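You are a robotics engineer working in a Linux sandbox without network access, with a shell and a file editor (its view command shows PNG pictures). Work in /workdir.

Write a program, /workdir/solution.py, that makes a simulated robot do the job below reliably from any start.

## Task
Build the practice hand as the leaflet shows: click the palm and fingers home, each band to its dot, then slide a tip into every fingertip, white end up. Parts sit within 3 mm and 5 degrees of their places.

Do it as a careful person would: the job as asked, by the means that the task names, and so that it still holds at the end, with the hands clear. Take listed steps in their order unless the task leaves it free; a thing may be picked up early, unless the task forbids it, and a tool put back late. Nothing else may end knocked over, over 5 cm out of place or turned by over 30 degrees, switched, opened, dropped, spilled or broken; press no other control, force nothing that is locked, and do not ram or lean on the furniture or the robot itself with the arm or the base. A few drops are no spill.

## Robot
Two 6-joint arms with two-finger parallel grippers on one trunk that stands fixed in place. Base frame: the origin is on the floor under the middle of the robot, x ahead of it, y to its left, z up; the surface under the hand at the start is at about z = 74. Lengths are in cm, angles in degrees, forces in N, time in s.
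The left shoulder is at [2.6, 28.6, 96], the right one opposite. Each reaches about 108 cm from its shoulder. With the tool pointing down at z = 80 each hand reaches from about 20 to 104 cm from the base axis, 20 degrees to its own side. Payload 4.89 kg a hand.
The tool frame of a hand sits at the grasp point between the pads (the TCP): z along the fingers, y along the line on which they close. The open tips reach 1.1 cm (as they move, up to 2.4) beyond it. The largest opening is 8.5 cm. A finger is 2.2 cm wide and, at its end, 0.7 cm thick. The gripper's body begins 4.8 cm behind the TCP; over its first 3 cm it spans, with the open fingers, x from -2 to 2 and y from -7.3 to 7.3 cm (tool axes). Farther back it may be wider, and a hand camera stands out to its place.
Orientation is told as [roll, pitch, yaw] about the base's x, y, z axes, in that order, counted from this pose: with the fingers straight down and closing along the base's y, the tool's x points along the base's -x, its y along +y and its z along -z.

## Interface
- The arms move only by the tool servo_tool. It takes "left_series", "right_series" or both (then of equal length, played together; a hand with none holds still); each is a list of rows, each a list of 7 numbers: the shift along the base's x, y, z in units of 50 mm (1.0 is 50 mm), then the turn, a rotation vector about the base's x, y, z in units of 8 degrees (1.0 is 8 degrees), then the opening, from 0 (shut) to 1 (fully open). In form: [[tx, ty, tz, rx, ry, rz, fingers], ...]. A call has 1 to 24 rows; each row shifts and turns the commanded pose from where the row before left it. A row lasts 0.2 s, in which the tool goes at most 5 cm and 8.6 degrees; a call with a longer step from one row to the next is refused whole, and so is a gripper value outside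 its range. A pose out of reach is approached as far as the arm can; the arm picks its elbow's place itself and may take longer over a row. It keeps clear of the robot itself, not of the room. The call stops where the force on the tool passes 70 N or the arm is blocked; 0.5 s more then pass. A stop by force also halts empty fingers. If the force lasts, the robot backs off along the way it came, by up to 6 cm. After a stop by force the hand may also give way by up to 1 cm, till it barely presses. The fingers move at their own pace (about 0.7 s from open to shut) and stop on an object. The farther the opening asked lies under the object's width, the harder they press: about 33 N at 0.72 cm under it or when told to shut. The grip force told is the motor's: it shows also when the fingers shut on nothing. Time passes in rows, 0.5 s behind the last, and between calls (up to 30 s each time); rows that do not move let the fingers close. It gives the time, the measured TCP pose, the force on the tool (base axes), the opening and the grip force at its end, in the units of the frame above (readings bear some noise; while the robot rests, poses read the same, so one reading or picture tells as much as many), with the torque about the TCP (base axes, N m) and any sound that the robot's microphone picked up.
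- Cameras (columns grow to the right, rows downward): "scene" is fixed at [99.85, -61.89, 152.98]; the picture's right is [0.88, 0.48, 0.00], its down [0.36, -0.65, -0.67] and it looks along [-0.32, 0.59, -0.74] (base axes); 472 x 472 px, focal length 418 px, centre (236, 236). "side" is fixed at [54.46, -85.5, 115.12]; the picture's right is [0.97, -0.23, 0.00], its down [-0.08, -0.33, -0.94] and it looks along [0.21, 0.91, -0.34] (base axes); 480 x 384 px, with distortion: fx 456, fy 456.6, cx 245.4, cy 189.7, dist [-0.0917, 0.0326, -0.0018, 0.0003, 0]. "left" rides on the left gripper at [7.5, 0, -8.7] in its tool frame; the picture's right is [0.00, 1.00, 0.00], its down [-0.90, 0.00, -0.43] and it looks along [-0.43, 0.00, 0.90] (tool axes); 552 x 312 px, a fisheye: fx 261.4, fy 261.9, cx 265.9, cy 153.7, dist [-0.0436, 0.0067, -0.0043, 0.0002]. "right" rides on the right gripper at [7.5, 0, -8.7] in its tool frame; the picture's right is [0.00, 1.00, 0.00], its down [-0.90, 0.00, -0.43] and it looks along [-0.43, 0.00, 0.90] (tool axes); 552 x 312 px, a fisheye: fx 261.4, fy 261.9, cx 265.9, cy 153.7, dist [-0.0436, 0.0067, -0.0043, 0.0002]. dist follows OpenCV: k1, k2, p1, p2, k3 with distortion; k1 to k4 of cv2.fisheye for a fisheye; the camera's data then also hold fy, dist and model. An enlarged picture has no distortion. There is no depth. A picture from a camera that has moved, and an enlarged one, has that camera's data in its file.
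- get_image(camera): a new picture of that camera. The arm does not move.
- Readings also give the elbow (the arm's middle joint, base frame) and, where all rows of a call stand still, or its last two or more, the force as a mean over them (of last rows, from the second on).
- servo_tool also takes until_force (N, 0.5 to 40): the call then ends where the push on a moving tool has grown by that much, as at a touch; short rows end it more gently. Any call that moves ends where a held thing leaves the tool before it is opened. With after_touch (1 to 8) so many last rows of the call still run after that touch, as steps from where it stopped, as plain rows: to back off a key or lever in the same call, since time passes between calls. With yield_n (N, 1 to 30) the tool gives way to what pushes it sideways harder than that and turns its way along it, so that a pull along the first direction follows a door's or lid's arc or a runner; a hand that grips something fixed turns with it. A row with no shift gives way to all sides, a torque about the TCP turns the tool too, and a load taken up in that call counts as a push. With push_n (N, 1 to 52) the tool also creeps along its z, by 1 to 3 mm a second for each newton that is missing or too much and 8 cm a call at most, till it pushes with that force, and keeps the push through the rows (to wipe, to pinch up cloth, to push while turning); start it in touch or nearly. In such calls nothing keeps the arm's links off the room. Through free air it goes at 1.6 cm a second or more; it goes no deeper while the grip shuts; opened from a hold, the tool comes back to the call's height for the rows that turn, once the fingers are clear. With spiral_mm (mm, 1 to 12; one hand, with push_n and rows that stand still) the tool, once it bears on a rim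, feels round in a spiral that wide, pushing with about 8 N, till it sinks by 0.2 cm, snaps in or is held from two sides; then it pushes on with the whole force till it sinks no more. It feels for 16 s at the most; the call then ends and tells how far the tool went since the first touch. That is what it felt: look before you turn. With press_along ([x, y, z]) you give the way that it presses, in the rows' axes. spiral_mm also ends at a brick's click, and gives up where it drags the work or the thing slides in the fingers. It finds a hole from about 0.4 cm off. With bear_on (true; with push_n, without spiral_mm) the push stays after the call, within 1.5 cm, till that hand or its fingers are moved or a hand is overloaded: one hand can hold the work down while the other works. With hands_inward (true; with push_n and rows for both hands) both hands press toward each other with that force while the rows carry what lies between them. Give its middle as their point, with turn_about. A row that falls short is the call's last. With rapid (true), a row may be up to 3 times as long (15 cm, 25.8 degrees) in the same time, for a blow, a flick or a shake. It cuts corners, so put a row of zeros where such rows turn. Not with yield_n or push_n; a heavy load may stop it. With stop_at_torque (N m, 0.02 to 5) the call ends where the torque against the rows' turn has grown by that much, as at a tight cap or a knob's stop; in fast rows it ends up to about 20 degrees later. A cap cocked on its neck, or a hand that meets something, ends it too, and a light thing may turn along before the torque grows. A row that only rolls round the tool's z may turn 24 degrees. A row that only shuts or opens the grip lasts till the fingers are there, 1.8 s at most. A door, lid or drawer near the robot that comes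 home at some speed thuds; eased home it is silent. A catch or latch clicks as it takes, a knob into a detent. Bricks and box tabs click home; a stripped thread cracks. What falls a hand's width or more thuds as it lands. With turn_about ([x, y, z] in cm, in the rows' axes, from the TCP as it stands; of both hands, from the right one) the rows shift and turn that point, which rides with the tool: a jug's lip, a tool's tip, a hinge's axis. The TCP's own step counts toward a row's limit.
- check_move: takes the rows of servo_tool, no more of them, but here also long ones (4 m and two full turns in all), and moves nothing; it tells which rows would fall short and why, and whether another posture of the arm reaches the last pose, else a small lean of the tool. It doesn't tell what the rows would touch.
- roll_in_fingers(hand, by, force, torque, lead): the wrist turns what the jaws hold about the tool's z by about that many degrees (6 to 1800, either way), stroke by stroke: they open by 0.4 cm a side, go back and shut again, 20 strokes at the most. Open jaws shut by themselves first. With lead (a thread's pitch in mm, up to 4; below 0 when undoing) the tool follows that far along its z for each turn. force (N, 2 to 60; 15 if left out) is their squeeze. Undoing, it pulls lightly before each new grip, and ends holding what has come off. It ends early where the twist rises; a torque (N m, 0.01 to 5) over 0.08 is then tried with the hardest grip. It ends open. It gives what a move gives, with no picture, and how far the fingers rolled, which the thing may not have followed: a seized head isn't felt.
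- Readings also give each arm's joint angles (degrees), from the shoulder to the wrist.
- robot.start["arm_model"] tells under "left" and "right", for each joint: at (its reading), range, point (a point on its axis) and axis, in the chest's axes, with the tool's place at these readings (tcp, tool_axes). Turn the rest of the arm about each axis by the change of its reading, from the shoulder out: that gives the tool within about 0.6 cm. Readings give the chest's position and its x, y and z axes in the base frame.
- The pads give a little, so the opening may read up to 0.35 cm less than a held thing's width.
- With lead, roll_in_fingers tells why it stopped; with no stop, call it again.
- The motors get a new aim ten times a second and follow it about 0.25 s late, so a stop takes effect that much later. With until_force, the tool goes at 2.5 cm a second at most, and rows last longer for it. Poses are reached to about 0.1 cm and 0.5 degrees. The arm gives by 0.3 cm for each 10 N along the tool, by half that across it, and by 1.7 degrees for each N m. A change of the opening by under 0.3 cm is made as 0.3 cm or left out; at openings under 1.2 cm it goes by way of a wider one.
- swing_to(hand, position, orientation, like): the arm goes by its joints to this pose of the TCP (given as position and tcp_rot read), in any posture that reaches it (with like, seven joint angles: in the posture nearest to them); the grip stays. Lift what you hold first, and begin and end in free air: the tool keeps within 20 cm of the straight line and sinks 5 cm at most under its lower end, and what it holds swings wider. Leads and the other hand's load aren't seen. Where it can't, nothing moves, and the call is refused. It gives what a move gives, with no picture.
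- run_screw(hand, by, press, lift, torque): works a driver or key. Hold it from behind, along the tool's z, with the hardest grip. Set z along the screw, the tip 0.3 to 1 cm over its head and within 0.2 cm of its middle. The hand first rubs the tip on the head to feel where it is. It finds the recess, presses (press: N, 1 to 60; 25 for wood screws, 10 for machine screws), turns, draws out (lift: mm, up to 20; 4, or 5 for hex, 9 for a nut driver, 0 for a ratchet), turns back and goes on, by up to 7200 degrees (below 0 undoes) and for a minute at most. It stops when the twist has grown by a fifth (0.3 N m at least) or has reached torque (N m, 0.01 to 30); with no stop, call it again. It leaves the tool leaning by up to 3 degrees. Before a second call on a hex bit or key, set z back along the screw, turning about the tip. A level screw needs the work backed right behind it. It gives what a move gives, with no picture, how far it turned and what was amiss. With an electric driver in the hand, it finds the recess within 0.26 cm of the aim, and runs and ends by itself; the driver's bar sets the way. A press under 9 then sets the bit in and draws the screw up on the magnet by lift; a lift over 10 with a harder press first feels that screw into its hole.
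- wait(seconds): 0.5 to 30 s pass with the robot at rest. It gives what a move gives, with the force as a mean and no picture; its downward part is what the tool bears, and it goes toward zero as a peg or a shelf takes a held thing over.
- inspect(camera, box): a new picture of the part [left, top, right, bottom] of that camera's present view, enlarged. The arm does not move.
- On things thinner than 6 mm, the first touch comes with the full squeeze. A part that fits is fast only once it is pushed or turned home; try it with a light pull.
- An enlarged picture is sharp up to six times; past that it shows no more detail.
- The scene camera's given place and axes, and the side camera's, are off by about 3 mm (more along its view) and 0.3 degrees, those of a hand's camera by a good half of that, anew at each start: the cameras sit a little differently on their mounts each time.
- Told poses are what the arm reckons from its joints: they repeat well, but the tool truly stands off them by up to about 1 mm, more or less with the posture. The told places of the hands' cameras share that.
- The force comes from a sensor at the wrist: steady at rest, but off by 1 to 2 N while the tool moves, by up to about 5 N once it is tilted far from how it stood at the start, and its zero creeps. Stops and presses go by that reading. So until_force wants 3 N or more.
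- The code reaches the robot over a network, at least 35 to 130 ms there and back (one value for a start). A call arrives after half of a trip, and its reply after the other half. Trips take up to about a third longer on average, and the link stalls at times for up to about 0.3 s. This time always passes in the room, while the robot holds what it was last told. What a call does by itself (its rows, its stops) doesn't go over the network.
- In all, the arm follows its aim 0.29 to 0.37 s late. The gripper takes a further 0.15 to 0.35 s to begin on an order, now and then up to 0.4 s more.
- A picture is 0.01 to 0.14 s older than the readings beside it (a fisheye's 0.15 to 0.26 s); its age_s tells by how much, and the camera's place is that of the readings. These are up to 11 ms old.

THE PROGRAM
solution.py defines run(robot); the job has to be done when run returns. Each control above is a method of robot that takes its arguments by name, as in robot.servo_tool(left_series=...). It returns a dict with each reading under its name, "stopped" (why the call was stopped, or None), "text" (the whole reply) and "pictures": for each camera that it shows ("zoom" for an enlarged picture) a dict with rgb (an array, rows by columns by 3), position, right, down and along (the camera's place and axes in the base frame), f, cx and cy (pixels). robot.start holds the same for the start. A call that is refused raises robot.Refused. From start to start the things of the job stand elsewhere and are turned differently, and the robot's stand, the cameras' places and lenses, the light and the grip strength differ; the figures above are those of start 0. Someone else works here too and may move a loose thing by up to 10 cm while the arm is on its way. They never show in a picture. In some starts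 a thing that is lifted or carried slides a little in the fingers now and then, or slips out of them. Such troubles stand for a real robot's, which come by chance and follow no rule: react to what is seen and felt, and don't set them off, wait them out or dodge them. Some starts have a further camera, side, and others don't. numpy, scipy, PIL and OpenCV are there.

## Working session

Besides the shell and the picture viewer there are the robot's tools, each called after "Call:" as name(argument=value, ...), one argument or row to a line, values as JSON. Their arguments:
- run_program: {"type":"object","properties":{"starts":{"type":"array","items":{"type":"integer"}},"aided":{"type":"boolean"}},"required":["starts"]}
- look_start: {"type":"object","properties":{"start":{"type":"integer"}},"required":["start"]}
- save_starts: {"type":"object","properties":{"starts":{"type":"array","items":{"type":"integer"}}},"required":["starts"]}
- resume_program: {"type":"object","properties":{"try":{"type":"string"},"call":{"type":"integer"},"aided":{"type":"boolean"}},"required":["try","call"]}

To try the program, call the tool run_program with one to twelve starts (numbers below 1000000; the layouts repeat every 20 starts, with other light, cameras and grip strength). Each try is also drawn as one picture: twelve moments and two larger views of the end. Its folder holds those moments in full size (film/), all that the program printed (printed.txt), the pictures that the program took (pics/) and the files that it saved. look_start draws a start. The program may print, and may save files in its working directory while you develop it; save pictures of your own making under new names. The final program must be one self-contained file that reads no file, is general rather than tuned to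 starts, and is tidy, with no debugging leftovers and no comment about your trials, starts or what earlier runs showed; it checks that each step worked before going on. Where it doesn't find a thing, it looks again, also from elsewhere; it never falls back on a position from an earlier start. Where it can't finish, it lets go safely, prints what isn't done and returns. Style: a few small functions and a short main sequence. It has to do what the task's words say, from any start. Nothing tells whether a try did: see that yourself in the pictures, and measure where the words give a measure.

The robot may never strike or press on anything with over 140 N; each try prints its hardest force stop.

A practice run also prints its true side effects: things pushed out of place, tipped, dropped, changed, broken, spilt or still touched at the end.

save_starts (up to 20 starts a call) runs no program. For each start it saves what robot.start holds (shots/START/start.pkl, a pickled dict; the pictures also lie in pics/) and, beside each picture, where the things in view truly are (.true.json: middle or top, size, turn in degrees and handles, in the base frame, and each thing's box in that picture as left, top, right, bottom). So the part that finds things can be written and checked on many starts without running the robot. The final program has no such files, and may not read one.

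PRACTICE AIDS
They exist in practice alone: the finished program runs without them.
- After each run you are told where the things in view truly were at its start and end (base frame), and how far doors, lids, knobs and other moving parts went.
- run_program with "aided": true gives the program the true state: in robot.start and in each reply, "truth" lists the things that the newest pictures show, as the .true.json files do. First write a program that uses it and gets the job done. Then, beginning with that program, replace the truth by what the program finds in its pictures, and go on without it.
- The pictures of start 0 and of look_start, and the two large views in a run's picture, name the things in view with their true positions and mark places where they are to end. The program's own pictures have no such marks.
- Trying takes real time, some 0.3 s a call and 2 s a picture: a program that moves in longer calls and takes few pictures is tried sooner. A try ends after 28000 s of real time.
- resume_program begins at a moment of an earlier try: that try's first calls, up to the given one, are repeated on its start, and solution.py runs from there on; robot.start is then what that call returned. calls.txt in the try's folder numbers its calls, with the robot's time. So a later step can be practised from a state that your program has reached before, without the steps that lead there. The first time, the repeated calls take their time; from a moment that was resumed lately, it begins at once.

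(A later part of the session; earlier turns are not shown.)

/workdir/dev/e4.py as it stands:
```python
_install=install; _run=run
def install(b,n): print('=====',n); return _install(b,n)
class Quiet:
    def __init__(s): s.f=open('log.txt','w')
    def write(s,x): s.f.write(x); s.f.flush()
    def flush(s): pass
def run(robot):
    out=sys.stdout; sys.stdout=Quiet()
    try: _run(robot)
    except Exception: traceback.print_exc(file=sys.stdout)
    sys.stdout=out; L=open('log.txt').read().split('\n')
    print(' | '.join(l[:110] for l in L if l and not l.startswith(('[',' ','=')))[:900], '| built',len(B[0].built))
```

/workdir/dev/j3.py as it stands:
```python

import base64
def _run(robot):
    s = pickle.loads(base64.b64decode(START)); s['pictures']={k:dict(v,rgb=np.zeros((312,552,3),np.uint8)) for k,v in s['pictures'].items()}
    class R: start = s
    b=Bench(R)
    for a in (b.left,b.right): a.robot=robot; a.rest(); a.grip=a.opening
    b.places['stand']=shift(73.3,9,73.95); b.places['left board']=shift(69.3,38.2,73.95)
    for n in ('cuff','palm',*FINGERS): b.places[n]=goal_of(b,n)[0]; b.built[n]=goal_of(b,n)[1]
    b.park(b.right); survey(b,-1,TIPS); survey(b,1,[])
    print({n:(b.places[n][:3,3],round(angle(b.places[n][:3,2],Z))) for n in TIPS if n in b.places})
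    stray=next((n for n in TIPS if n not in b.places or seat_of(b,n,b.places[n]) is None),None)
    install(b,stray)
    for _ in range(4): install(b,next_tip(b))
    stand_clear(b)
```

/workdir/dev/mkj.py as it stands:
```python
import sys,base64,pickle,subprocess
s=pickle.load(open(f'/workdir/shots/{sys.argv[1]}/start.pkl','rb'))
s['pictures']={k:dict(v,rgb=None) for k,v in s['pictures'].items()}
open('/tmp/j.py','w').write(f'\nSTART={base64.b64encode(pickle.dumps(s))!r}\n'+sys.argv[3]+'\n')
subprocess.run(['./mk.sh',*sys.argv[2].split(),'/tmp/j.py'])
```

```bash
cd /workdir/dev; cat p5_look.py p6_grip.py
```

```text
# ---------------------------------------------------------------- finding things

UPRIGHT, FACE_UP, FACE_DOWN = np.eye(4), turn(Y, 90), turn(Y, -90)
TIPS = [f"tip {n}" for n in range(1, 6)]
PARTS = ["palm", "cuff", *FINGERS, *TIPS]
ON_TABLE = (1, 1, 0.1, 0.2, 0.2, 10)  # the spread of a fit for a thing that stands flat
RACKS = {"left": (-5.48, 2.4), "right": (0.05, 1.0)}  # x and z of the seats on each board


def recognise(shape, starts, views, others=(), twists=(0,), spread=(1.0, 15.0), coarse=COARSE):
    """The best fit from several first guesses, each also twisted about its own axis; gives the pose and its merit."""
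    results = []
    for T in starts:
        T = fit(shape, T, views, coarse, spread, by_colour=True)[0]
        results += [fit(shape, T @ turn(Z, twist), views, FINE, spread) for twist in twists]
    if not results:
        return None, 0.0
    T = max(results, key=lambda r: r[1] * colour_match(shape, r[0], views)[0])[0]
    T, share = fit(shape, T, views, FINE[2:], spread, others)
    return T, share * min(1.0, colour_shares(shape, T, views, others).min() / 0.25)


def around(point, radius):
    return point[0] - radius, point[0] + radius, point[1] - radius, point[1] + radius


def within(area, T):
    return area[0] < T[0, 3] < area[1] and area[2] < T[1, 3] < area[3]


def twists_of(name):
    """The turns about its own axis that leave a part's outline much the same."""
    return range(0, 360, 30) if name in FINGERS else (0, 180) if name == "cuff" else (0,)


def nearby(bench, name, T):
    """The known things that may hide a part at pose T."""
    return [(shape_of(n), place) for n, place in bench.places.items()
            if n != name and size(apply(place, shape_of(n).middle) - T[:3, 3]) < shape_of(n).radius + 10]


def seats(bench, name):
    """The poses in its rack that a part may have."""
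    side = "right" if name in TIPS else "left"
    if name in ("cuff", "palm") or side + " board" not in bench.places:
        return []
    taken = [T[:3, 3] for n, T in bench.places.items() if n != name and n in (*FINGERS, *TIPS)]
    slots = [bench.places[side + " board"] @ shift(RACKS[side][0], y, RACKS[side][1]) for y in range(-10, 11, 5)]
    return [T for T in slots if all(size(T[:3, 3] - place) > 1 for place in taken)]


def seat_of(bench, name, T):
    """The seat in which a part at pose T stands, or None."""
    return next((seat for seat in seats(bench, name) if size(gap(T, seat)[0]) < 1.2 and angle(T[:3, 2], Z) < 20), None)


def search(bench, name, views, area):
    """Where in an area the views show a loose part; gives the pose and its merit.
    It is sought in its rack, then lying as it mostly does, then fallen any way onto the table or what stands there."""
    shape, found = shape_of(name), [(None, 0.0)]
    slots = [T for T in seats(bench, name) if within(area, T)]
    for T in best_of([(colour_match(shape, T, views, nearby(bench, name, T))[0], T) for T in slots], 2):
        found.append(recognise(shape, [T], views, nearby(bench, name, T), spread=(0.15, 2.0), coarse=()))
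    known = [(shape_of(n), T) for n, T in bench.places.items() if n != name and n in PARTS]
    covered = [apply(T, other.corners + 0.25 * unit(other.corners - other.middle)) for other, T in known]
    views = [view.without(covered) for view in views]
    usual = [UPRIGHT, FACE_UP, FACE_DOWN] if name in ("cuff", "palm") else [FACE_UP]
    rolls = range(0, 1 if name in FINGERS else 360 if name == "palm" else 180, 45)
    odd = [turn(Y, lean) @ turn(Z, roll) for lean in np.arange(9) * 22.5 for roll in rolls if lean % 180 or not roll]
    for tilts, level, options in [(usual, 0.4, {}), (odd, 0, dict(rise=2.4, step=max(0.5, shape.radius / 7)))]:
        if max(merit for _, merit in found) < 0.55:
            rests = [resting(shape, tilt, TABLE + level) for tilt in tilts]
            starts = guesses(shape, rests, views, area, 3 if name in FINGERS else 8, **options)
            if starts:
                found.append(recognise(shape, starts, views, nearby(bench, name, starts[0]), twists_of(name)))
    return max(found, key=lambda f: f[1])


def disc_on_mat(views, area):
    """The upright pose in an area at which the views best show a disc of the stand's size with the mat all round it."""
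    grid = np.mgrid[area[0]:area[1]:0.5, area[2]:area[3]:0.5, TABLE:TABLE + 1].reshape(3, -1).T
    inner, outer = (sum(np.nan_to_num(view.read("mat", grid[:, None] + ring), nan=0.5).sum(1) for view in views)
                    for ring in (oval(5.5, 5.5, 1.6), oval(7.3, 7.3, 0.8)))
    return shift(grid[(outer - inner).argmax()])


def calibrate(bench, arm):
    """Learn from the stand how a hand's camera sits on its mount; tells whether the stand showed as it should.
    The left arm's readings settle where the stand is, and the right arm's are brought in line."""
    bench.park(bench.other(arm))
    wishes = [(0, 14), (-75 * arm.outward, 14), (75 * arm.outward, 14), (-45 * arm.outward, 45)]
    views = bench.look(arm, bench.centre + 3 * Z, 13, 25, wishes)
    T, told = bench.places["stand"], views[0].pose
    for _ in range(2):  # which way the stand faces shows clearly only once the views agree
        T, _ = recognise(SHAPES["stand"], [T], views, twists=range(0, 360, 15), spread=ON_TABLE)
        T, share = fit(SHAPES["stand"], T, views, (0.5, 0.35) + FINE, ON_TABLE, calibrate=True)
    if share < 0.6 or arm is bench.right and size(bench.centre - T[:3, 3]) > 0.6:
        return False
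    arm.lens_error = arm.lens_error @ inverse(told) @ views[0].pose
    if arm is bench.left:
        bench.places["stand"] = T
    else:
        arm.bias += bench.centre - T[:3, 3]
        arm.rest()
    return True


def find_stand(bench):
    """Find the stand from high above, and set both hands' cameras right by it."""
    for spot in [(68, 5), (60, 5), (68, -15), (68, 25)]:
        bench.park(bench.right)
        views = bench.look(bench.left, np.r_[spot, TABLE], 62, 46, [(0, 14)])
        disc = disc_on_mat(views, around(spot, 28))
        T, merit = recognise(SHAPES["stand"], [disc], views, twists=range(0, 360, 45), spread=ON_TABLE)
        if merit > 0.4:
            bench.places["stand"] = T
            if calibrate(bench, bench.left) and calibrate(bench, bench.right):
                return
    raise Trouble("the stand is not to be seen")


def find_board(shape, views, spot):
    """The pose of a board near a spot, and its merit. A fit with only some edges right is tried further along them."""
    starts = guesses(shape, [shift(0, 0, TABLE)], views, around(spot, 16), 4, yaws=range(-48, 49, 6), step=1)
    spread = (3, 3, *ON_TABLE[2:])
    T, merit = recognise(shape, starts, views, spread=spread, coarse=(4, 3, 2, 1.5, 1, 0.6))
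    if T is None:
        return T, merit
    starts = [T @ shift(0, y, 0) for y in range(-6, 7, 2)] + [T @ shift(x, 0, 0) for x in (-2, 2)]
    return recognise(shape, starts, views, spread=spread, coarse=(1.5, 1, 0.6))


def survey(bench, side, wanted, again=0):
    """Look over the table's left (1), middle (0) or right (-1); note anew the wanted parts and those known there."""
    arm, spot = bench.right if side < 0 else bench.left, bench.centre + [-3 if side else -6, 30 * side, 1]
    bench.park(bench.other(arm))
    wishes = [(-30 * arm.outward, 8 + 20 * again), (60 * arm.outward, 25 - 10 * again), (20 * again, 42)]
    views = bench.look(arm, spot, 50, 42, wishes)
    arm.cast = np.median([colour_cast(view.image) for view in views], 0)
    for view in views:
        view.cast = arm.cast
    if side:
        T, merit = find_board(SHAPES[arm.side + " board"], views, spot)
        if merit > 0.45:
            bench.places[arm.side + " board"] = T
            views += [bench.view(arm, apply(T, [RACKS[arm.side][0], y, 4]), 16) for y in (-6, 6)]
    low, high = (np.repeat(bench.centre[:2] + corner, 2) for corner in ([TABLE_FRONT, -WALL_SIDE], [24, WALL_SIDE]))
    known = [n for n, T in bench.places.items() if n not in bench.built and within(around(spot, 20), T)]
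    names = [name for name in PARTS if name in known or name in wanted]
    for name in names:
        bench.places.pop(name, None)
    for name in names:
        T, merit = search(bench, name, views, np.clip(around(spot, 27), low, high))
        if merit > 0.4:
            bench.places[name] = T


def close_views(bench, point, width, distance, others=(), front=None):
    """Pictures of a point by the nearer hand: from all round, or from about the front of a racked part."""
    arm = bench.left if point[1] > bench.centre[1] - 8 else bench.right
    bench.park(bench.other(arm))
    wishes = ([(-40 * arm.outward, 35), (100 * arm.outward, 35), (20 * arm.outward, 8)] if front is None
              else [(front, 45), (front + 70 * arm.outward, 25)])
    return bench.look(arm, point, width, distance, wishes, others)


def comb(bench, name, spot):
    """Look closely over a piece of the table, and note a part if it seems to be there."""
    T, merit = search(bench, name, close_views(bench, spot, 30, 32), around(spot, 13))
    if merit > 0.3:
        bench.places[name] = T


def levelled(T, seat):
    """A tip's pose set right by what bears it, since pictures tell little of a thin plate's lean:
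    it stands square in its slot, or lies flat or on its edge."""
    if seat is not None:
        return pose(seat[:3, :3], [*apply(T, 1.5 * Z)[:2], seat[2, 3]])
    roll = (heading(T[2]) + 45) % 90 - 45
    return T @ turn(Z, roll) if abs(T[2, 2]) < 0.5 and abs(roll) < 25 else T


def examine(bench, name):
    """Look closely where a part was seen; tells whether it is there, and notes its exact pose."""
    shape, T = shape_of(name), bench.places[name]
    middle, others, racked = apply(T, shape.middle), nearby(bench, name, T), seat_of(bench, name, T) is not None
    views = close_views(bench, middle, 2 * shape.radius + 2, 27, others, heading(T[:3, 0]) if racked else None)
    found = [recognise(shape, [T], views, others, (0,) if racked else twists_of(name), (0.3, 4.0), ())]
    if found[0][1] < 0.62:
        found.append(recognise(shape, [T], views, others, spread=(1.0, 4.0)))
        found.append(search(bench, name, views, around(middle, 5)))
        if found[-1][1] > 0:
            found.append(recognise(shape, [found[-1][0]], views, others, twists_of(name), (0.3, 4.0), ()))
    T, merit = max(found, key=lambda f: f[1])
    twin = name in TIPS and any(size(gap(T, bench.places[n])[0]) < 0.7 for n in bench.built if n in TIPS)
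    if merit < 0.55 - 0.1 * racked or racked and seat_of(bench, name, T) is None or twin:
        del bench.places[name]
        return False
    if name == "cuff":  # its faces differ only by the lead-in of the hole
        T = recognise(shape, [T, T @ shift(0, 0, 2.2) @ turn(X, 180)], views, others, spread=(0.3, 4.0), coarse=())[0]
    if name in TIPS:
        T = levelled(T, seat_of(bench, name, T))
    sunk = TABLE - 0.07 - apply(T, shape.corners)[:, 2].min()
    bench.places[name] = shift(0, 0, max(0, sunk)) @ T
    if abs(middle[1] - bench.centre[1]) < 28:
        bench.depth = max(bench.depth, apply(T, shape.corners)[:, 0].max() + 3 - bench.centre[0])
    return True


def find(bench, name):
    """Make sure where a loose part is: look where it was, then over the whole table, then closely piece by piece."""
    first = -1 if name in TIPS else 1
    wide = [functools.partial(survey, bench, side, [name], again) for again in (0, 1) for side in (first, 0, -first)]
    close = [functools.partial(comb, bench, name, bench.centre + [x, first * y, 1])
             for y in (20, 40, 0, -20, -40) for x in (-12, 12)]
    for look in [lambda: None, *wide[:3], *close, *wide[3:]]:
        look()
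        if name in bench.places and examine(bench, name):
            return
    raise Trouble("it is not to be seen")


def follow_stand(bench, arm):
    """See whether the stand has been moved or turned, and take along all that is built on it."""
    old, twists, spread = bench.places["stand"], range(-30, 31, 10), (1, 1, 0.02, 0.02, 0.02, 10)
    views = bench.look(arm, bench.centre + Z, 36, 40, [(-20 * arm.outward, 35), (-70 * arm.outward, 35)])
    for start in (old, pose(old[:3, :3], [*disc_on_mat(views, around(bench.centre, 13))[:2, 3], old[2, 3]])):
        built = [(shape_of(name), start @ inverse(old) @ bench.places[name]) for name in bench.built]
        T, merit = recognise(SHAPES["stand"], [start], views, built, twists, spread)
        if merit > (0.45 if size(gap(old, T)[0]) > 0.25 else 0.25):
            break
    else:
        raise Trouble("the stand is not to be seen")
    if "palm" in bench.built:  # it hides the post, and tells the turn better than the disc
        palm, unturned = inverse(old) @ bench.places["palm"], pose(old[:3, :3], T[:3, 3])
        seen, merit = recognise(SHAPES["palm"], [unturned @ palm, T @ palm], views, (), twists, spread, coarse=())
        T = seen @ inverse(palm) if merit > 0.4 else unturned
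    step, spin = gap(old, T)
    if size(step) > 0.25 or size(spin) > 0.8:
        for name in ("stand", *bench.built):
            bench.places[name] = T @ inverse(old) @ bench.places[name]


# ---------------------------------------------------------------- grips

Grip = collections.namedtuple("Grip", "tool width opening cost builds")  # tool: its pose in the part's frame
STANDOFF = 5.0  # how far from its grip an open hand looks at a part
AHEAD = 6.0  # how far before its place a held part is looked at


def grip_family(frames, width, depths, builds, tilts=(0,), slides=(0,), margins=(1.4, 0.7)):
    """Grips round frames, each frame with its cost: z is the way in, y the way that the jaws close."""
    grips, ways = [], itertools.product(frames, depths, tilts, slides, margins, (0, 180))
    for (frame, cost), depth, tilt, slide, margin, flip in ways:
        tool = frame @ turn(Y, tilt) @ shift(slide, 0, depth - pad_reach(width)) @ turn(Z, flip)
        cost += 0.25 * abs(depths[0] - depth) + 0.004 * abs(tilt) + 0.1 * abs(slide) + 0.1 * (margins[0] - margin)
        grips.append(Grip(tool, width, min(WIDEST, width + margin), cost, builds))
    return grips


def above(z, y=0.0):
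    return shift(0, y, z) @ turn(Z, 90) @ DOWN


def beside(z, roll):
    return shift(0, 0, z) @ turn(Z, roll) @ turn(Y, 90)


def cuff_grips():
    rims = [(beside(1.1, roll) @ turn(Z, 90), 0) for roll in range(0, 360, 90)]
    grips = grip_family(rims, 2.2, (-0.5, -1.0), False)
    for builds, frame in [(True, above(1.1)), (False, above(1.1) @ turn(X, 180))]:
        grips += grip_family([(frame, 0)], 4.6, (0.75, 0.4, 0.1), builds, (0, 20, -20), (0, 0.5, -0.5))
        grips += grip_family([(frame @ turn(Z, 90), 0.2)], 6.0, (0.75, 0.4, 0.1), builds, (0, 20, -20))
    return grips


def palm_grips():
    top = [(above(7.6, y), 0.1 * abs(y - 0.3)) for y in (0.3, -1.2, 1.8)]
    wrist = [(beside(z, side + roll), 0.008 * abs(roll) + 0.5 * (0.1 - z))
             for side in (0, 180) for roll in range(-30, 31, 10) for z in (0.1, -0.2)]
    return (grip_family(top, 2.9, (1.0,), True, (0, 20, -20), margins=(1.7, 1.0))
            + grip_family(wrist, 5.25, (1.0, 0.6, 0.3), False, (0, 20, -20), margins=(1.2, 0.6)))


def finger_grips(length, radius):
    top, rolls = above(length - BED_LENGTH), range(0, 360, 10)
    shaft = [(beside(z, roll), 0.05 * (z - 1.2)) for roll in rolls for z in (1.2, 0.42 * length)]
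    grips = grip_family([(top, 0)], 1.94 * radius, (1.7, 1.2), True, (0, 12, -12), (0, 0.3, -0.3))
    grips += grip_family([(top @ turn(Z, roll), 0.3) for roll in range(30, 180, 30)], 1.94 * radius, (1.7,), False)
    grips += grip_family(shaft, 2.04 * radius, (0.7, 0.45, 0.25), False, (0, 25, -25))
    grips += grip_family([(shift(0, 0, -0.7) @ turn(Z, 90), 0.2)], PEG_KEY[2], (0.45,), False, margins=(1.4,))
    if length + 1.4 < WIDEST - 1:
        ends = [(beside(length / 2 - 0.7, roll) @ turn(Z, 90), 0) for roll in rolls]
        grips += grip_family(ends, length + 1.37, (0.65,), False, slides=(0, 0.4, -0.4, 0.7, -0.7), margins=(1.4,))
    return grips


def tip_grips():
    edges, faces = [(beside(1.0, side), 0) for side in (0, 180)], [(beside(0.6, side), 0.1) for side in (90, 270)]
    # lying flat, a tip is caught only by the corners of leaning pads; level pads ride up over it
    corners = [(beside(z, side) @ turn(Y, lean) @ shift(np.copysign(1.1, lean), 0, 0),
                0.2 + 0.004 * abs(lean) + 0.1 * abs(z - 1.2))
               for z in (0.6, 1.2, 1.8) for side in (0, 180) for lean in (20, -20, 35, -35)]
    return (grip_family([(above(4.0), 0)], 0.17, (1.1, 0.8), True, (0, 10, -10, 20, -20), (0, 0.35, -0.35), (1.15,))
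            + grip_family(edges, 1.1, (0.9,), False, margins=(1.2,))
            + grip_family(faces, 0.17, (0.25,), False, (0, 15, -15), margins=(1.15,))
            + grip_family(corners, 1.1, (0.3,), False, margins=(1.1, 0.5)))


@functools.cache
def grips_of(name):
    """The grips that fit on a part. Those from above, by its front and back, can build it in."""
    grips = (cuff_grips() if name == "cuff" else palm_grips() if name == "palm"
             else finger_grips(*FINGERS[name][1:]) if name in FINGERS else tip_grips())
    skin = shape_of(name).skin
    return [g for g in grips if box_gap(hand_boxes(g.opening), g.tool, skin) > 0.12
            and box_gap(hand_boxes(g.width), g.tool, skin) > -0.16]


def goal_of(bench, name):
    """Where a part belongs, the name of what it goes onto, and how deep it goes."""
    if name in ("cuff", "palm"):
        base, offset, depth = ("stand", (0, 0, 1.6), 4.6) if name == "cuff" else ("stand", (0, 0, 3.8), 2.4)
    elif name in FINGERS:
        base, offset, depth = "palm", SOCKETS[name], 1.4
    else:
        base = bench.built.get(name) or next(finger for finger in TIP_ORDER if finger not in bench.built.values())
        offset, depth = (NAIL_BED - SLOT_WIDTH / 2, 0, FINGERS[base][1] - BED_LENGTH - SLOT_DEPTH), SLOT_DEPTH
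    return bench.places[base] @ shift(offset), base, depth


def mouth_of(bench, name):
    """A point just over the place where a part begins to go in."""
    goal, _, depth = goal_of(bench, name)
    return apply(goal, [0, 0, 0.6 + (0 if name in FINGERS else depth)])


def build_merit(bench, arm, name, tool, width, points, spare=1.0):
    """How well a hand can set a part in its place, given its pose in the part's frame; 0 if not at all.
    A plan asks for some spare room and reach, since the part never sits just as planned."""
    goal, _, depth = goal_of(bench, name)
    low, high, front = (goal @ shift(x, 0, z) @ tool for x, z in [(0, 0), (0, depth + 0.6), (-AHEAD, depth + 1.5)])
    room = min(bench.room(hand_boxes(min(WIDEST, width + 1.1), width), T, points) for T in (low, high))
    if (room <= 0.1 * spare or angle(tool[:3, 2], -Z) > 45
            or not all(bench.reaches(arm, shift(spare, 0, spare) @ T) for T in (high, front))):
        return 0.0
    seen = visible(mouth_of(bench, name)[None], high @ arm.mount, nearby(bench, name, goal))[0]
    return min(room, 0.5) + 0.3 * seen + 0.1 * bench.reaches(arm, shift(0, 0, STANDOFF + 1) @ low)


def hands_apart(one, other):
    """How far two hands on the same part stay from each other; below 0 if the arms cannot bring them together so."""
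    if not 60 < angle(one.tool[:3, 2], other.tool[:3, 2]) < 140:
        return -1.0
    points = apply(one.tool, box_points(hand_boxes(one.opening, one.width), 5).reshape(-1, 3))
    return box_gap(hand_boxes(other.opening, other.width), other.tool, points)


def ranked_grips(bench, arm, name, rooms):
    """An arm's grips on a part, given the room round each, with their merits: over 2 if the arm can build the part in
    with it, about 1 if the other hand can take over for that. The best come first."""
    grips, points = grips_of(name), bench.obstacles(but=[name])
    takeovers = [g for g in grips if g.builds and build_merit(bench, bench.other(arm), name, g.tool, g.width, points)]
    fitting = [(min(room, 0.5) - g.cost, g) for g, room in zip(grips, rooms) if room > 0.1]
    ranked, passable = [], 0
    for merit, g in sorted(fitting, key=lambda r: -r[0]):
        building = g.builds and build_merit(bench, arm, name, g.tool, g.width, points)
        if building:
            merit += 2 + building
        elif passable < 30 and any(hands_apart(g, other) > 0.3 for other in takeovers):
            merit, passable = merit + 0.8, passable + 1
        ranked.append((merit, g))
    return sorted(ranked, key=lambda r: -r[0])


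def best_pick(bench, name):
    """The merit, arm and grip of the best way to pick a part up."""
    T, points = bench.places[name], bench.obstacles(but=[name])
    points = points[np.linalg.norm(points - T[:3, 3], axis=1) < 32]
    raised = shift(0, 0, 0.5 * (name in TIPS and angle(T[:3, 2], Z) > 60)) @ T
    rooms = [min(bench.room(hand_boxes(g.opening, g.width), raised @ g.tool @ shift(0, 0, -back), points)
                 for back in (0, 2.5))
             if angle((T @ g.tool)[:3, 2], -Z) < 50 else -1 for g in grips_of(name)]
    choices = [(-9, None, None)]
    for arm in (bench.left, bench.right):
        crossing = max(0, arm.outward * (bench.centre[1] - T[1, 3]))
        usable = ((merit, g) for merit, g in ranked_grips(bench, arm, name, rooms)[:200]
                  if all(bench.reaches(arm, T @ g.tool @ shift(0, 0, -back)) for back in (0, STANDOFF))
                  and bench.apart(arm, T @ g.tool, bench.other(arm).parking))
        for merit, g in itertools.islice(usable, 12):
            strain = 0.003 * angle((T @ g.tool)[:3, 2], -Z) + 0.0005 * abs(arm.posture(T @ g.tool)[5]) + 0.02 * crossing
            choices.append((merit - strain, arm, g))
    return max(choices, key=lambda c: c[0])


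def ways_out(bench, skin, points, lengths):
    """Level steps that would bring a part (points on it) into the open and nearer to the middle, the best first."""
    walls, scored = KDTree(points[points[:, 2] > skin[:, 2].min() + 0.4]), []
    for bearing in range(0, 360, 15):
        way = turn(Z, bearing)[:3, 0]
        crowding = [np.mean(np.maximum(1 - walls.query(skin[::3] + k * way)[0] / 3.5, 0) ** 2) for k in range(7)]
        for length in lengths:
            x, y, _ = skin.mean(0) + length * way - bench.centre
            if x > TABLE_FRONT + 4:
                cost = crowding[length] + 2 * max(crowding[:length + 1]) + 0.003 * (2 * length + np.hypot(x + 12, y))
                scored.append((-cost, length * way))
    return best_of(scored, 50)


def is_lying_tip(bench, name):
    return name in TIPS and abs(bench.places[name][2, 2]) < 0.7


def shoves(bench, name):
    """Ways (arm, pose of the shut hand, step) to shove a part into the open, the best first. The hand drags a lying tip
    by its top. It pushes anything else from behind: low down, or failing that at its highest point."""
    place, shape, points, boxes = bench.places[name], shape_of(name), bench.obstacles(but=[name]), hand_boxes(0)
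    skin, drag = apply(place, shape.skin), is_lying_tip(bench, name)
    middle, points = skin.mean(0), points[np.linalg.norm(points - skin[0], axis=1) < 35]
    low, high = middle - 0.5 * (middle[2] - skin[:, 2].min()) * Z, skin[skin[:, 2].argmax()] - 0.6 * Z
    arms = (bench.left, bench.right) if middle[1] > bench.centre[1] - 8 else (bench.right, bench.left)
    steps = ways_out(bench, skin, points, (1, 2) if drag else (2, 4, 6))
    for spot, step in itertools.product([low] if drag else [low, high], steps):
        for lean, aside, yaw in itertools.product((0, 30, 45), (0, 0.25, -0.25), range(0, 360, 30)):
            T = turn(Z, heading(step) + yaw) @ turn(Y, lean) @ DOWN @ shift(1.1 * (lean > 0), 0, -pad_reach(0))
            if drag:
                T = shift(apply(place, [0, 0, 2 + 4 * aside]) + (0.1 + 0.45 * abs(place[2, 1])) * Z) @ T
            else:
                T = shift(spot + aside * shape.radius * np.cross(Z, unit(step))) @ T
                while box_gap(boxes, T, skin) < 0.3:
                    T = shift(-0.4 * unit(step)) @ T
                if box_gap(boxes[[0, 4]], shift(step / 2) @ T, skin) > 0:  # the pads would not get to it
                    continue
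            stops = [shift(0, 0, 3) @ T, T, shift(step / 2) @ T, shift(step) @ T]
            if all(bench.room(boxes, stop, points) > (0.05 if drag else 0.15) for stop in stops):
                yield from ((arm, T, step) for arm in arms if all(bench.reaches(arm, stop) for stop in stops)
                            and bench.apart(arm, T, bench.other(arm).parking))
```

```bash
cd /workdir/dev; cat p7_build.py
```

```text
# ---------------------------------------------------------------- picking up and handing over


def creep(arm, target, force, step=0.3):
    """Go straight to a pose in short rows; tells whether the hand met something on the way."""
    return bool(arm.move(target, step, until_force=force))


def part_view(bench, arm, name, T):
    shape = shape_of(name)
    return bench.view(arm, apply(T, shape.middle), 2 * shape.radius + 2)


def sideways(shape, T, view, others):
    """How far across a view's line of sight a thing at about pose T really stands, and the merit of that."""
    line = unit(apply(T, shape.middle) - view.pose[:3, 3])
    steps = np.mgrid[-0.3:0.31:0.06, -0.3:0.31:0.06].reshape(2, -1).T @ view.pose[:3, :2].T
    scores = colour_match(shape, T, [view], others, steps) - 0.2 * np.linalg.norm(steps, axis=1)
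    starts = [T, shift(steps[scores.argmax()]) @ T, fit(shape, T, [view], (0.4, 0.3), (0.1, 0.01), others)[0]]
    seen, merit = recognise(shape, starts, [view], others, spread=(0.1, 0.01), coarse=())
    step = gap(T, seen)[0]
    return step - (step @ line) * line, merit


def flat_in_jaws(arm, view):
    """The pose in the hand of a plate held by its faces: midway between the dark pads in the hand's own view."""
    lattice = np.mgrid[1.1:1.2, -0.9:0.9:0.005, 0.5:2.1:0.2].T[:, :, 0]
    pixels = view.project(apply(arm.tool, lattice)).astype(np.float32)
    slope = np.gradient(cv2.remap(cv2.GaussianBlur(view.image, (0, 0), 1), pixels, None, cv2.INTER_CUBIC).mean((0, 2)))
    apart = round((arm.opening + 0.26) / 0.005)
    y = lattice[0, (np.minimum(slope[:-apart], 0) * np.maximum(slope[apart:], 0)).argmin() + apart // 2, 1]
    normal, up = np.sign(arm.in_hand[1, 0]) * Y, unit(arm.in_hand[:3, 2] * [1, 0, 1])
    return pose(np.array([normal, np.cross(up, normal), up]).T, [arm.in_hand[0, 3], y, arm.in_hand[2, 3]])


def slipped_poses(arm, shape, views, others):
    """The likeliest poses of a held part that has slid in the jaws or swung there, mostly as its weight turns it."""
    lever = apply(arm.tool @ arm.in_hand, shape.middle) - apply(arm.tool, 1.5 * Z)
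    sense = np.copysign(1, np.cross(lever, -Z) @ arm.tool[:3, 1])
    slides = np.mgrid[-1.2:1.21:0.12, 0:1, -1.2:1.7:0.12].reshape(3, -1).T
    shifts, tries = slides @ arm.tool[:3, :3].T, []
    for swing in sense * np.arange(-24, 61, 3):
        T = arm.tool @ shift(1.5 * Z) @ turn(Y, swing) @ shift(-1.5 * Z) @ arm.in_hand
        scores = np.mean([edge_match(shape, T, view, others, shifts) for view in views], 0)
        scores = scores * colour_match(shape, T, views, others, shifts) ** 0.5 - 0.04 * np.linalg.norm(slides, axis=1)
        tries.append((scores.max() - 0.0007 * abs(swing), shift(shifts[scores.argmax()]) @ T))
    return best_of(tries, 3)


def settle(arm, views, others):
    """Note how the held part sits in the jaws; the hand's own view comes first."""
    shape, spread, twists = arm.load(), (0.2, 0.2, 0.2, 2.0, 2.0, 5.0), (0, -7, 7) if arm.holds in FINGERS else (0,)
    if arm.width < 0.5:
        arm.in_hand, views, spread = flat_in_jaws(arm, views[0]), views[1:], (0.003, 0.2, 0.2, 2.0, 0.02, 0.02)
    T, merit = recognise(shape, [arm.tool @ arm.in_hand], views, others, twists, spread, coarse=())
    starts = slipped_poses(arm, shape, views, others)
    slid, slid_merit = recognise(shape, starts, views, others, twists, spread, coarse=())
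    if max(merit, slid_merit) < 0.4:
        raise Trouble("it does not sit in the jaws as it should")
    arm.in_hand = inverse(arm.tool) @ (slid if slid_merit > merit + 0.015 else T)


def check_hold(bench, arm):
    """Make sure that a hand still holds its part and, unless its camera sees that edge-on, how."""
    arm.rest()
    if arm.is_empty():
        raise Trouble("it has slipped out")
    if arm.width > 0.5:
        T = arm.tool @ arm.in_hand
        view, others = part_view(bench, arm, arm.holds, T), nearby(bench, arm.holds, T)
        step, merit = sideways(arm.load(), T, view, others)
        if merit < 0.35 or size(step) > 0.4:
            settle(arm, [view], others)


def present_grip(arm):
    return Grip(inverse(arm.in_hand), arm.opening, min(WIDEST, arm.width + 1.1), 0.0, False)


def take(bench, arm, name, grip, T):
    """Bring a hand to a part at about pose T, look once more, and shut the jaws on it."""
    arm.set_grip(grip.opening)
    bench.go(arm, T @ grip.tool @ shift(0, 0, -STANDOFF))
    arm.rest()
    giver, shape, view = bench.other(arm), shape_of(name), part_view(bench, arm, name, T)
    if giver.holds:
        settle(giver, [part_view(bench, giver, name, T), view], nearby(bench, name, T))
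        shape, T = giver.load(), giver.tool @ giver.in_hand
        if hands_apart(present_grip(giver), grip) < -0.1:
            raise Trouble("it has shifted in the jaws")
    step, merit = sideways(shape, T, view, nearby(bench, name, T))
    if merit < 0.4 and not giver.holds:
        raise Trouble("it is no longer where it was")
    T = shift(step * (merit > 0.3)) @ T
    target = T @ grip.tool
    arm.move(target @ shift(0, 0, 1.5 - STANDOFF), 1.0)
    creep(arm, target, 5)
    arrived = size(gap(arm.tool, target)[0]) < 0.45
    if arrived:  # a hard squeeze on its edges would flick a tip away
        arm.set_grip(grip.width - 0.27 if name in TIPS and grip.width > 1 else 0)
    if not arrived or not (grip.width + arm.grip) / 2 < arm.opening < grip.width + 0.5:
        arm.set_grip(grip.opening)
        arm.move(target @ shift(0, 0, -STANDOFF), 1.0)
        raise Trouble("the jaws missed it" if arrived else "something is in the way of the jaws")
    arm.holds, arm.in_hand, arm.width = name, inverse(arm.tool) @ T, grip.width


def let_go(arm, back=STANDOFF):
    """Open the jaws a little and draw them off."""
    arm.set_grip(min(WIDEST, arm.width + 1.1))
    arm.holds = None
    arm.move(arm.tool @ shift(0, 0, -back), 1.0)


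def shove(bench, name):
    """Move a part that no grip fits on away from what is round it."""
    arm, T, step = next(shoves(bench, name), [None] * 3)
    if arm is None:
        raise Trouble("no grip fits on it, and there is no room to shove it")
    bench.park(bench.other(arm))
    arm.set_grip(0)
    bench.go(arm, shift(0, 0, 3) @ T)
    touched = creep(arm, shift(0, 0, -0.4 * is_lying_tip(bench, name)) @ T, 3, 0.15)
    if is_lying_tip(bench, name):
        arm.play([arm.row()] * 3 + [arm.row(step / 20)] * 20, push_n=3, press_along=[0, 0, -1])
    elif not touched:
        creep(arm, shift(step) @ T, 6)
    bench.places[name] = shift(step * 0.7) @ bench.places[name]
    arm.move(shift(3 * Z - 0.3 * unit(step)) @ arm.tool, 1.0)


def lies_flat(shape, T, view):
    """Whether a view shows a board on the table at pose T, or crept a little from there."""
    spread, creeps = (1, 1, 0.05, 0.1, 0.1, 4), [(0, 0), (0.6, 0), (-0.6, 0), (0, 0.6), (0, -0.6)]
    starts = [T, *(fit(shape, T @ shift(x, y, 0), [view], (0.5, 0.35), spread)[0] for x, y in creeps)]
    return recognise(shape, starts, [view], spread=spread, coarse=())[1] > 0.55


def lift(bench, arm, seat):
    """Raise a part that has just been gripped. If it catches in its seat and takes the board along,
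    set that down and shake the part free."""
    low, board = arm.tool, "right board" if arm.holds in TIPS else "left board"
    for shake in (0, 0.1, 0.2, 0.3):
        arm.move(shift(0, 0, 4) @ low, 0.7)
        arm.rest()
        if (seat is None or arm.is_empty()
                or lies_flat(SHAPES[board], bench.places[board], bench.view(arm, seat[:3, 3], 14))):
            return check_hold(bench, arm)
        creep(arm, low, 4)
        arm.play([arm.row(shake * way) for way in (X, -X, -X, X, Y, -Y, -Y, Y)])
    let_go(arm)
    raise Trouble("its board comes up with it")


def pick(bench, name):
    """Find a part and lift it; gives the arm that holds it."""
    for _ in range(3):
        find(bench, name)
        _, arm, grip = best_pick(bench, name)
        if arm:
            break
        shove(bench, name)
    else:
        raise Trouble("no grip fits on it")
    bench.park(bench.other(arm))
    take(bench, arm, name, grip, bench.places[name])
    lift(bench, arm, seat_of(bench, name, bench.places.pop(name)))
    return arm


def meeting(bench, giver, grip):
    """A pose of the held part at which the other hand can take it with a grip, or None."""
    taker, held = bench.other(giver), inverse(giver.in_hand)
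    one, two = held[:3, 2], grip.tool[:3, 2]
    across, up = giver.outward * unit(two - one), -unit(one + two)
    level = pose(np.array([np.cross(across, up), across, up]), 0) @ shift(-(held[:3, 3] + grip.tool[:3, 3]) / 2)
    points = bench.obstacles()
    choices = itertools.product((8, 11, 14), (0, 7), (9, 13, 18, 24), (0, 25, -25), (0, -20))
    for before, aside, height, yaw, pitch in sorted(choices, key=lambda c: np.abs(c) @ [2, 0.5, 1, 0.3, 0.3]):
        spot = shift(bench.centre[0] - before, bench.centre[1] / 2 - aside, TABLE + height)
        T = spot @ turn(Z, yaw) @ turn(Y, pitch) @ level
        hands = [*((giver, giver.boxes(), T @ held @ shift(0, 0, -back)) for back in (0, STANDOFF + 2)),
                 *((taker, hand_boxes(grip.opening), T @ grip.tool @ shift(0, 0, -back)) for back in (0, STANDOFF))]
        if (all(bench.room(boxes, tool, points) > BERTH and bench.reaches(arm, tool) for arm, boxes, tool in hands)
                and bench.apart(giver, T @ held, T @ grip.tool)):
            return T
    return None


def hand_over(bench, giver):
    """Let the other hand take the part with a more useful grip; gives that arm."""
    taker, name = bench.other(giver), giver.holds
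    held = present_grip(giver)
    for _, grip in ranked_grips(bench, taker, name, [hands_apart(held, g) - 0.1 for g in grips_of(name)])[:60]:
        T = meeting(bench, giver, grip)
        if T is not None:
            break
    else:
        put_down(bench, giver)
        raise Trouble("the other hand cannot take it")
    bench.park(taker)
    bench.go(giver, T @ held.tool)
    check_hold(bench, giver)
    take(bench, taker, name, grip, giver.tool @ giver.in_hand)
    let_go(giver, STANDOFF + 2)
    check_hold(bench, taker)
    return taker


def put_down(bench, arm):
    """Lay the held part on a free spot before the stand, coming from so high that it may hang any way."""
    points, boxes, height = bench.obstacles(arm), arm.boxes(), 2 * shape_of(arm.holds).radius + 3
    spots = [shift(bench.centre + [x, y, height]) @ turn(Z, yaw) @ DOWN
             for x in (-13, -10) for y in (0, 6, -6, 12, -12) for yaw in (0, 90, -90)]
    spots = [(box_gap(boxes, shift(0, 0, 4 - height) @ T, points), T) for T in spots if bench.reaches(arm, T)]
    for T in best_of(spots, 1):
        bench.go(arm, T)
    creep(arm, shift(0, 0, TABLE + 2.4 - arm.tool[2, 3]) @ arm.tool, 4, 0.2)
    bench.places[arm.holds] = arm.tool @ arm.in_hand
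    let_go(arm)


# ---------------------------------------------------------------- building in


def joint_views(bench, arm, name, shape, T, point, width):
    """This hand's and the other's picture of a part at about pose T, each set right by what takes the part;
    also tells whether that showed where it should."""
    base = goal_of(bench, name)[1]
    views = [bench.view(a, point, width) for a in (arm, bench.other(arm))]
    others, merits = nearby(bench, base, bench.places[base]) + [(shape, T)], []
    for view in views:
        step, merit = sideways(shape_of(base), bench.places[base], view, others)
        view.pose = shift(-step * (merit > 0.4)) @ view.pose
        merits.append(merit)
    return views, max(merits) > 0.45


def measure(bench, arm, point, width):
    """See with both hands' cameras how the held part stands to its place."""
    arm.rest()
    if arm.is_empty():
        raise Trouble("it has slipped out")
    T = arm.tool @ arm.in_hand
    views, steady = joint_views(bench, arm, arm.holds, arm.load(), T, point, width)
    if not steady:
        raise Trouble(f"the {goal_of(bench, arm.holds)[1]} is not where it was")
    settle(arm, views, nearby(bench, arm.holds, T))


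def push(arm, force):
    arm.play([arm.row()] * 8, push_n=force, press_along=[0, 0, -1])


def sink(arm, level, force):
    """Push the held part on down, past whatever catches lightly; tells whether the hand gets to a level."""
    while True:
        before = arm.tool[2, 3]
        push(arm, force)
        left = arm.tool[2, 3] - level
        if left < 0.35 or before - arm.tool[2, 3] < 0.15:
            return left < 0.35


def can_build(bench, arm):
    return build_merit(bench, arm, arm.holds, inverse(arm.in_hand), arm.width, bench.obstacles(), spare=0) > 0


def is_home(T, goal):
    return size(gap(T, goal)[0]) < 0.22 and angle(T[:3, 2], goal[:3, 2]) < 4


def insert(bench, arm, attempt):
    """Bring the held part before its place, line it up and push it in."""
    name, observer, arm.heard = arm.holds, bench.other(arm), ""
    (goal, base, depth), mouth = goal_of(bench, name), mouth_of(bench, name)
    width = 14 if base == "stand" else 9 if base == "palm" else 7

    def tool_at(ahead, height):
        return goal @ shift(-ahead, 0, height) @ inverse(arm.in_hand)

    bench.park(observer)
    bench.go(arm, tool_at(AHEAD, depth + 1.5))
    bearing = -(45, 25, 65)[attempt % 3] * observer.outward
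    if not bench.aim(observer, mouth, 34, (bearing, 65), nearby(bench, name, goal)):
        raise Trouble("the other hand cannot watch")
    measure(bench, arm, mouth + goal[:3, :3] @ [-AHEAD / 2, 0, 2], width + 8)
    if not can_build(bench, arm):
        raise Trouble("it has slid too far in the jaws")
    arm.move(tool_at(AHEAD, depth + 1.2), 0.5)
    bed = 0.15 * (name in TIPS)  # a tip comes down just off the nail bed and then slides along it
    blocked = creep(arm, tool_at(bed, depth + 0.7), 4)
    for lean in () if blocked else (0.3, 0.6, 0.9):
        measure(bench, arm, mouth, width)
        over, home = tool_at(-lean * bed, depth + 0.25), tool_at(-0.2 * bed, 0)
        arm.follow(arm.line(arm.tool, over, 0.1) + arm.line(over, home, 0.15), until_force=4)
        if sink(arm, home[2, 3], 10 if name in RUBBER else 5):
            return
        arm.move(shift(0, 0, max(0.4, gap(arm.tool, tool_at(0, depth + 0.7))[0][2])) @ arm.tool, 0.4)
        arm.move(shift(-bed * goal[:3, 0]) @ arm.tool)
    arm.move(shift(0.5 * Z - AHEAD * goal[:3, 0]) @ arm.tool, 0.7)
    raise Trouble("it does not go in")


def click_home(bench, arm):
    """Push a rubber part that sits in its place till it snaps: in the grip, and failing that from above."""
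    name, goal = arm.holds, goal_of(bench, arm.holds)[0]
    for force in (24, 30):
        if "snap" not in arm.heard:
            push(arm, force)
    top = apply(goal, shape_of(name).corners)[:, 2].max()
    upright = shift(*goal[:2, 3], top + pad_reach(0)) @ turn(Z, heading(arm.tool[:3, 1]) - 90) @ DOWN
    let_go(arm)
    if "snap" not in arm.heard:
        bench.go(arm, shift(0, 0, 2) @ upright)
        arm.set_grip(0)
        creep(arm, shift(0, 0, -0.3) @ upright, 4, 0.15)
        push(arm, 38)
        arm.move(shift(0, 0, 4) @ upright, 1.0)


def views_of_place(bench, name, arm):
    """Sets of pictures of a part's place: as the hands stand, from elsewhere, and after a fresh look at the stand."""
    goal, mouth, width = goal_of(bench, name)[0], mouth_of(bench, name), 14 if name in ("cuff", "palm") else 9
    for wish in (None, 10, 70):
        if wish:
            bench.aim(bench.other(arm), mouth, 34, (wish * arm.outward, 65), nearby(bench, name, goal))
        arm.rest()
        yield joint_views(bench, arm, name, shape_of(name), goal, mouth + Z, width)[0]
    recover(bench)
    goal = goal_of(bench, name)[0]
    yield close_views(bench, mouth_of(bench, name) + Z, width, 27, nearby(bench, name, goal), heading(goal[:3, 0]))


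def check_built(bench, name, arm):
    """Look at a part that has been let go in its place; if it is not home, note it as loose."""
    for views in views_of_place(bench, name, arm):
        goal, base, _ = goal_of(bench, name)
        starts = [goal @ shift(0, 0, z) for z in (0, 0.4, 0.8)]
        T, merit = recognise(shape_of(name), starts, views, nearby(bench, name, goal), spread=(0.2, 2.0), coarse=())
        if merit > 0.45 and is_home(T, goal) or "snap" in arm.heard:
            bench.places[name], bench.built[name] = goal, base
            return
        if merit > 0.45:
            bench.places[name] = T
    raise Trouble("it has not stayed in its place")


# ---------------------------------------------------------------- the job


def recover(bench, regrip=False):
    """After a mishap: see what the hands still hold and where the stand is. With regrip, a held part is put down."""
    for arm in (bench.left, bench.right):
        if arm.holds:
            arm.rest()
            if arm.is_empty():
                arm.holds = None
            elif regrip:
                put_down(bench, arm)
    free, busy = (bench.right, bench.left) if bench.left.holds else (bench.left, bench.right)
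    bench.park(free)
    bench.park(busy)
    follow_stand(bench, free)


def next_tip(bench):
    """The tip to take next, from right to left: one that needs no handing over, else one that any grip fits on,
    else one that is out of its seat."""
    loose = [name for name in TIPS if name not in bench.built]
    known = sorted((name for name in loose if name in bench.places), key=lambda name: bench.places[name][1, 3])
    easy = (name for least in (1.5, -5) for name in known if best_pick(bench, name)[0] > least)
    strays = [name for name in loose if name not in known or seat_of(bench, name, bench.places[name]) is None]
    return next(easy, (strays or known)[0])


def fetch(bench, name):
    """Get a part into a hand that can build it in; gives that arm."""
    arm = next((arm for arm in (bench.left, bench.right) if arm.holds), None) or pick(bench, name)
    for passes in itertools.count():
        if can_build(bench, arm):
            return arm
        if passes == 5:
            put_down(bench, arm)
            raise Trouble("no hand gets a good grip on it")
        arm = hand_over(bench, arm)


def install(bench, name):
    """Put a part in its place, starting afresh after each mishap."""
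    for attempt in range(15):
        try:
            if attempt:
                recover(bench, regrip=attempt % 3 == 0 and name not in TIPS)
                if name in TIPS and name in bench.places and not best_pick(bench, name)[1]:
                    name = next_tip(bench)  # there may be room for a grip once others are gone
            arm = fetch(bench, name)
            insert(bench, arm, attempt)
            if name in RUBBER:
                click_home(bench, arm)
            else:
                let_go(arm)
            return check_built(bench, name, arm)
        except Trouble as trouble:
            print(f"{name}: {trouble}")
    raise Trouble(f"the {name} could not be put in")


def stand_clear(bench):
    """Let go of what a hand may still hold, and take both hands away."""
    for arm in sorted((bench.left, bench.right), key=lambda arm: bool(arm.holds)):
        try:
            if arm.holds:
                put_down(bench, arm)
            bench.park(arm)
        except Trouble as trouble:
            print(trouble)


def run(robot):
    bench = Bench(robot)
    try:
        find_stand(bench)
        survey(bench, 1, ["palm", "cuff", *FINGERS])
        survey(bench, -1, TIPS)
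        for name in ("cuff", "palm", *FINGERS):
            install(bench, name)
        for _ in TIPS:
            install(bench, next_tip(bench))
    except Trouble as trouble:
        print(f"{trouble}; not done:", ", ".join(name for name in PARTS if name not in bench.built))
    stand_clear(bench)
```

```bash
cd /workdir/dev; python mkj.py 261 "dbg.py e4.py j3.py" ""; tail -c 600 ../solution.py | cut -c1-200
```

```text
Cgo9cKPXDZV2UKEdARQo9cKPXCkfANq4UeuFHrkdAQoKPXCj1w2VdlChHQEn5mZmZmZpHwDUcKPXCj1xHQDsCj1wo9cNlZWjzXZQoXZQoRwAAAAAAAAAARwAAAAAAAAAARz/wAAAAAAAAZV2UKEe/xCJoCdSVGEc/75mZmZmZmkcAAAAAAAAAAGVdlChHAAAAAAAAAAB
```

Call:
resume_program(
  try="055_start261",
  call=405,
)

```text
start 261: the program ran to its end; ended at 2597 s after 667 calls; force stops 0; side effects: none; picture: runs/057_start261/film.png
truly, at the start (base frame, cm): hand stand middle [73.3, 9.0, 77.1], turned -90.0 degrees; gold wrist cuff middle [81.3, 33.6, 75.5], turned -116.0 degrees; long french tip middle [72.4, -10.8, 77.0], turned -86.0 degrees; long french tip middle [72.7, -15.8, 77.0], turned -86.0 degrees; long french tip middle [73.2, -20.8, 77.0], turned -86.0 degrees; long french tip middle [73.5, -25.8, 77.0], turned -86.0 degrees; long french tip middle [73.7, -30.8, 77.0], turned -86.0 degrees; practice palm middle [79.9, 48.1, 76.3], turned 44.0 degrees; practice thumb middle [61.3, 54.3, 75.0], turned 157.0 degrees; index finger middle [63.8, 28.2, 79.4], turned -90.0 degrees; middle finger middle [63.8, 33.2, 79.8], turned -90.0 degrees; ring finger middle [63.8, 48.2, 79.5], turned -90.0 degrees; little finger middle [63.8, 38.2, 78.7], turned -90.0 degrees; left practice hand parts board middle [69.3, 38.2, 75.3], turned -90.0 degrees; right practice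 hand parts board middle [73.1, -20.8, 75.1], turned -86.0 degrees
truly, at the end (base frame, cm): hand stand middle [73.3, 9.0, 77.1], turned -90.0 degrees; gold wrist cuff middle [73.3, 9.0, 76.7], turned -90.0 degrees; long french tip middle [73.0, 12.3, 94.7], turned -89.0 degrees; long french tip middle [73.0, 5.7, 93.3], turned -89.0 degrees; long french tip middle [73.0, 14.8, 88.5], turned -90.0 degrees; long french tip middle [66.6, 7.0, 74.1], turned 24.0 degrees; long french tip middle [73.0, 7.9, 94.9], turned -90.0 degrees; practice palm middle [73.3, 10.3, 82.7], turned -90.0 degrees; practice thumb middle [73.3, 14.8, 85.2], turned -90.0 degrees; index finger middle [73.3, 12.3, 90.6], turned -89.0 degrees; middle finger middle [73.3, 10.1, 91.0], turned -90.0 degrees; ring finger middle [73.3, 7.9, 90.7], turned -91.0 degrees; little finger middle [73.3, 5.7, 89.9], turned -90.0 degrees; right practice hand parts board middle [73.2, -20.8, 75.1], turned -85.0 degrees; left practice hand parts board middle [69.3, 38.2, 75.3], turned -90.0 degrees; practice hand leaflet middle [109.9, 4.5, 87.3], turned -75.0 degrees
{'tip 1': (array([ 73.58, -25.58,  74.9 ]), 1), 'tip 2': (array([ 72.33, -10.63,  74.95]), 1), 'tip 3': (array | tip 4: the right hand did not get to its place (stopped in row 12 (right hand): the held thing left the tool;  | tip 1: it does not go in | tip 3: the left hand did not get to its place (stopped in row 16 (left hand): the held thing left the tool; th | tip 3: the right hand did not get to its place (stopped in row 20 (right hand): the held thing left the tool;  | tip 5: no grip fits on it, and there is no room to shove it | tip 5: no grip fits on it, and there is no room to shove it | tip 5: no grip fits on it, and there is no room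 to shove it | tip 5: no grip fits on it, and there is no room to shove it | tip 5: no grip fits on it, and there is no room to shove it | tip 5: no grip fits on it, and there is no room to shove it | tip 5: no grip fits on it, and there is no room t | built 11
```

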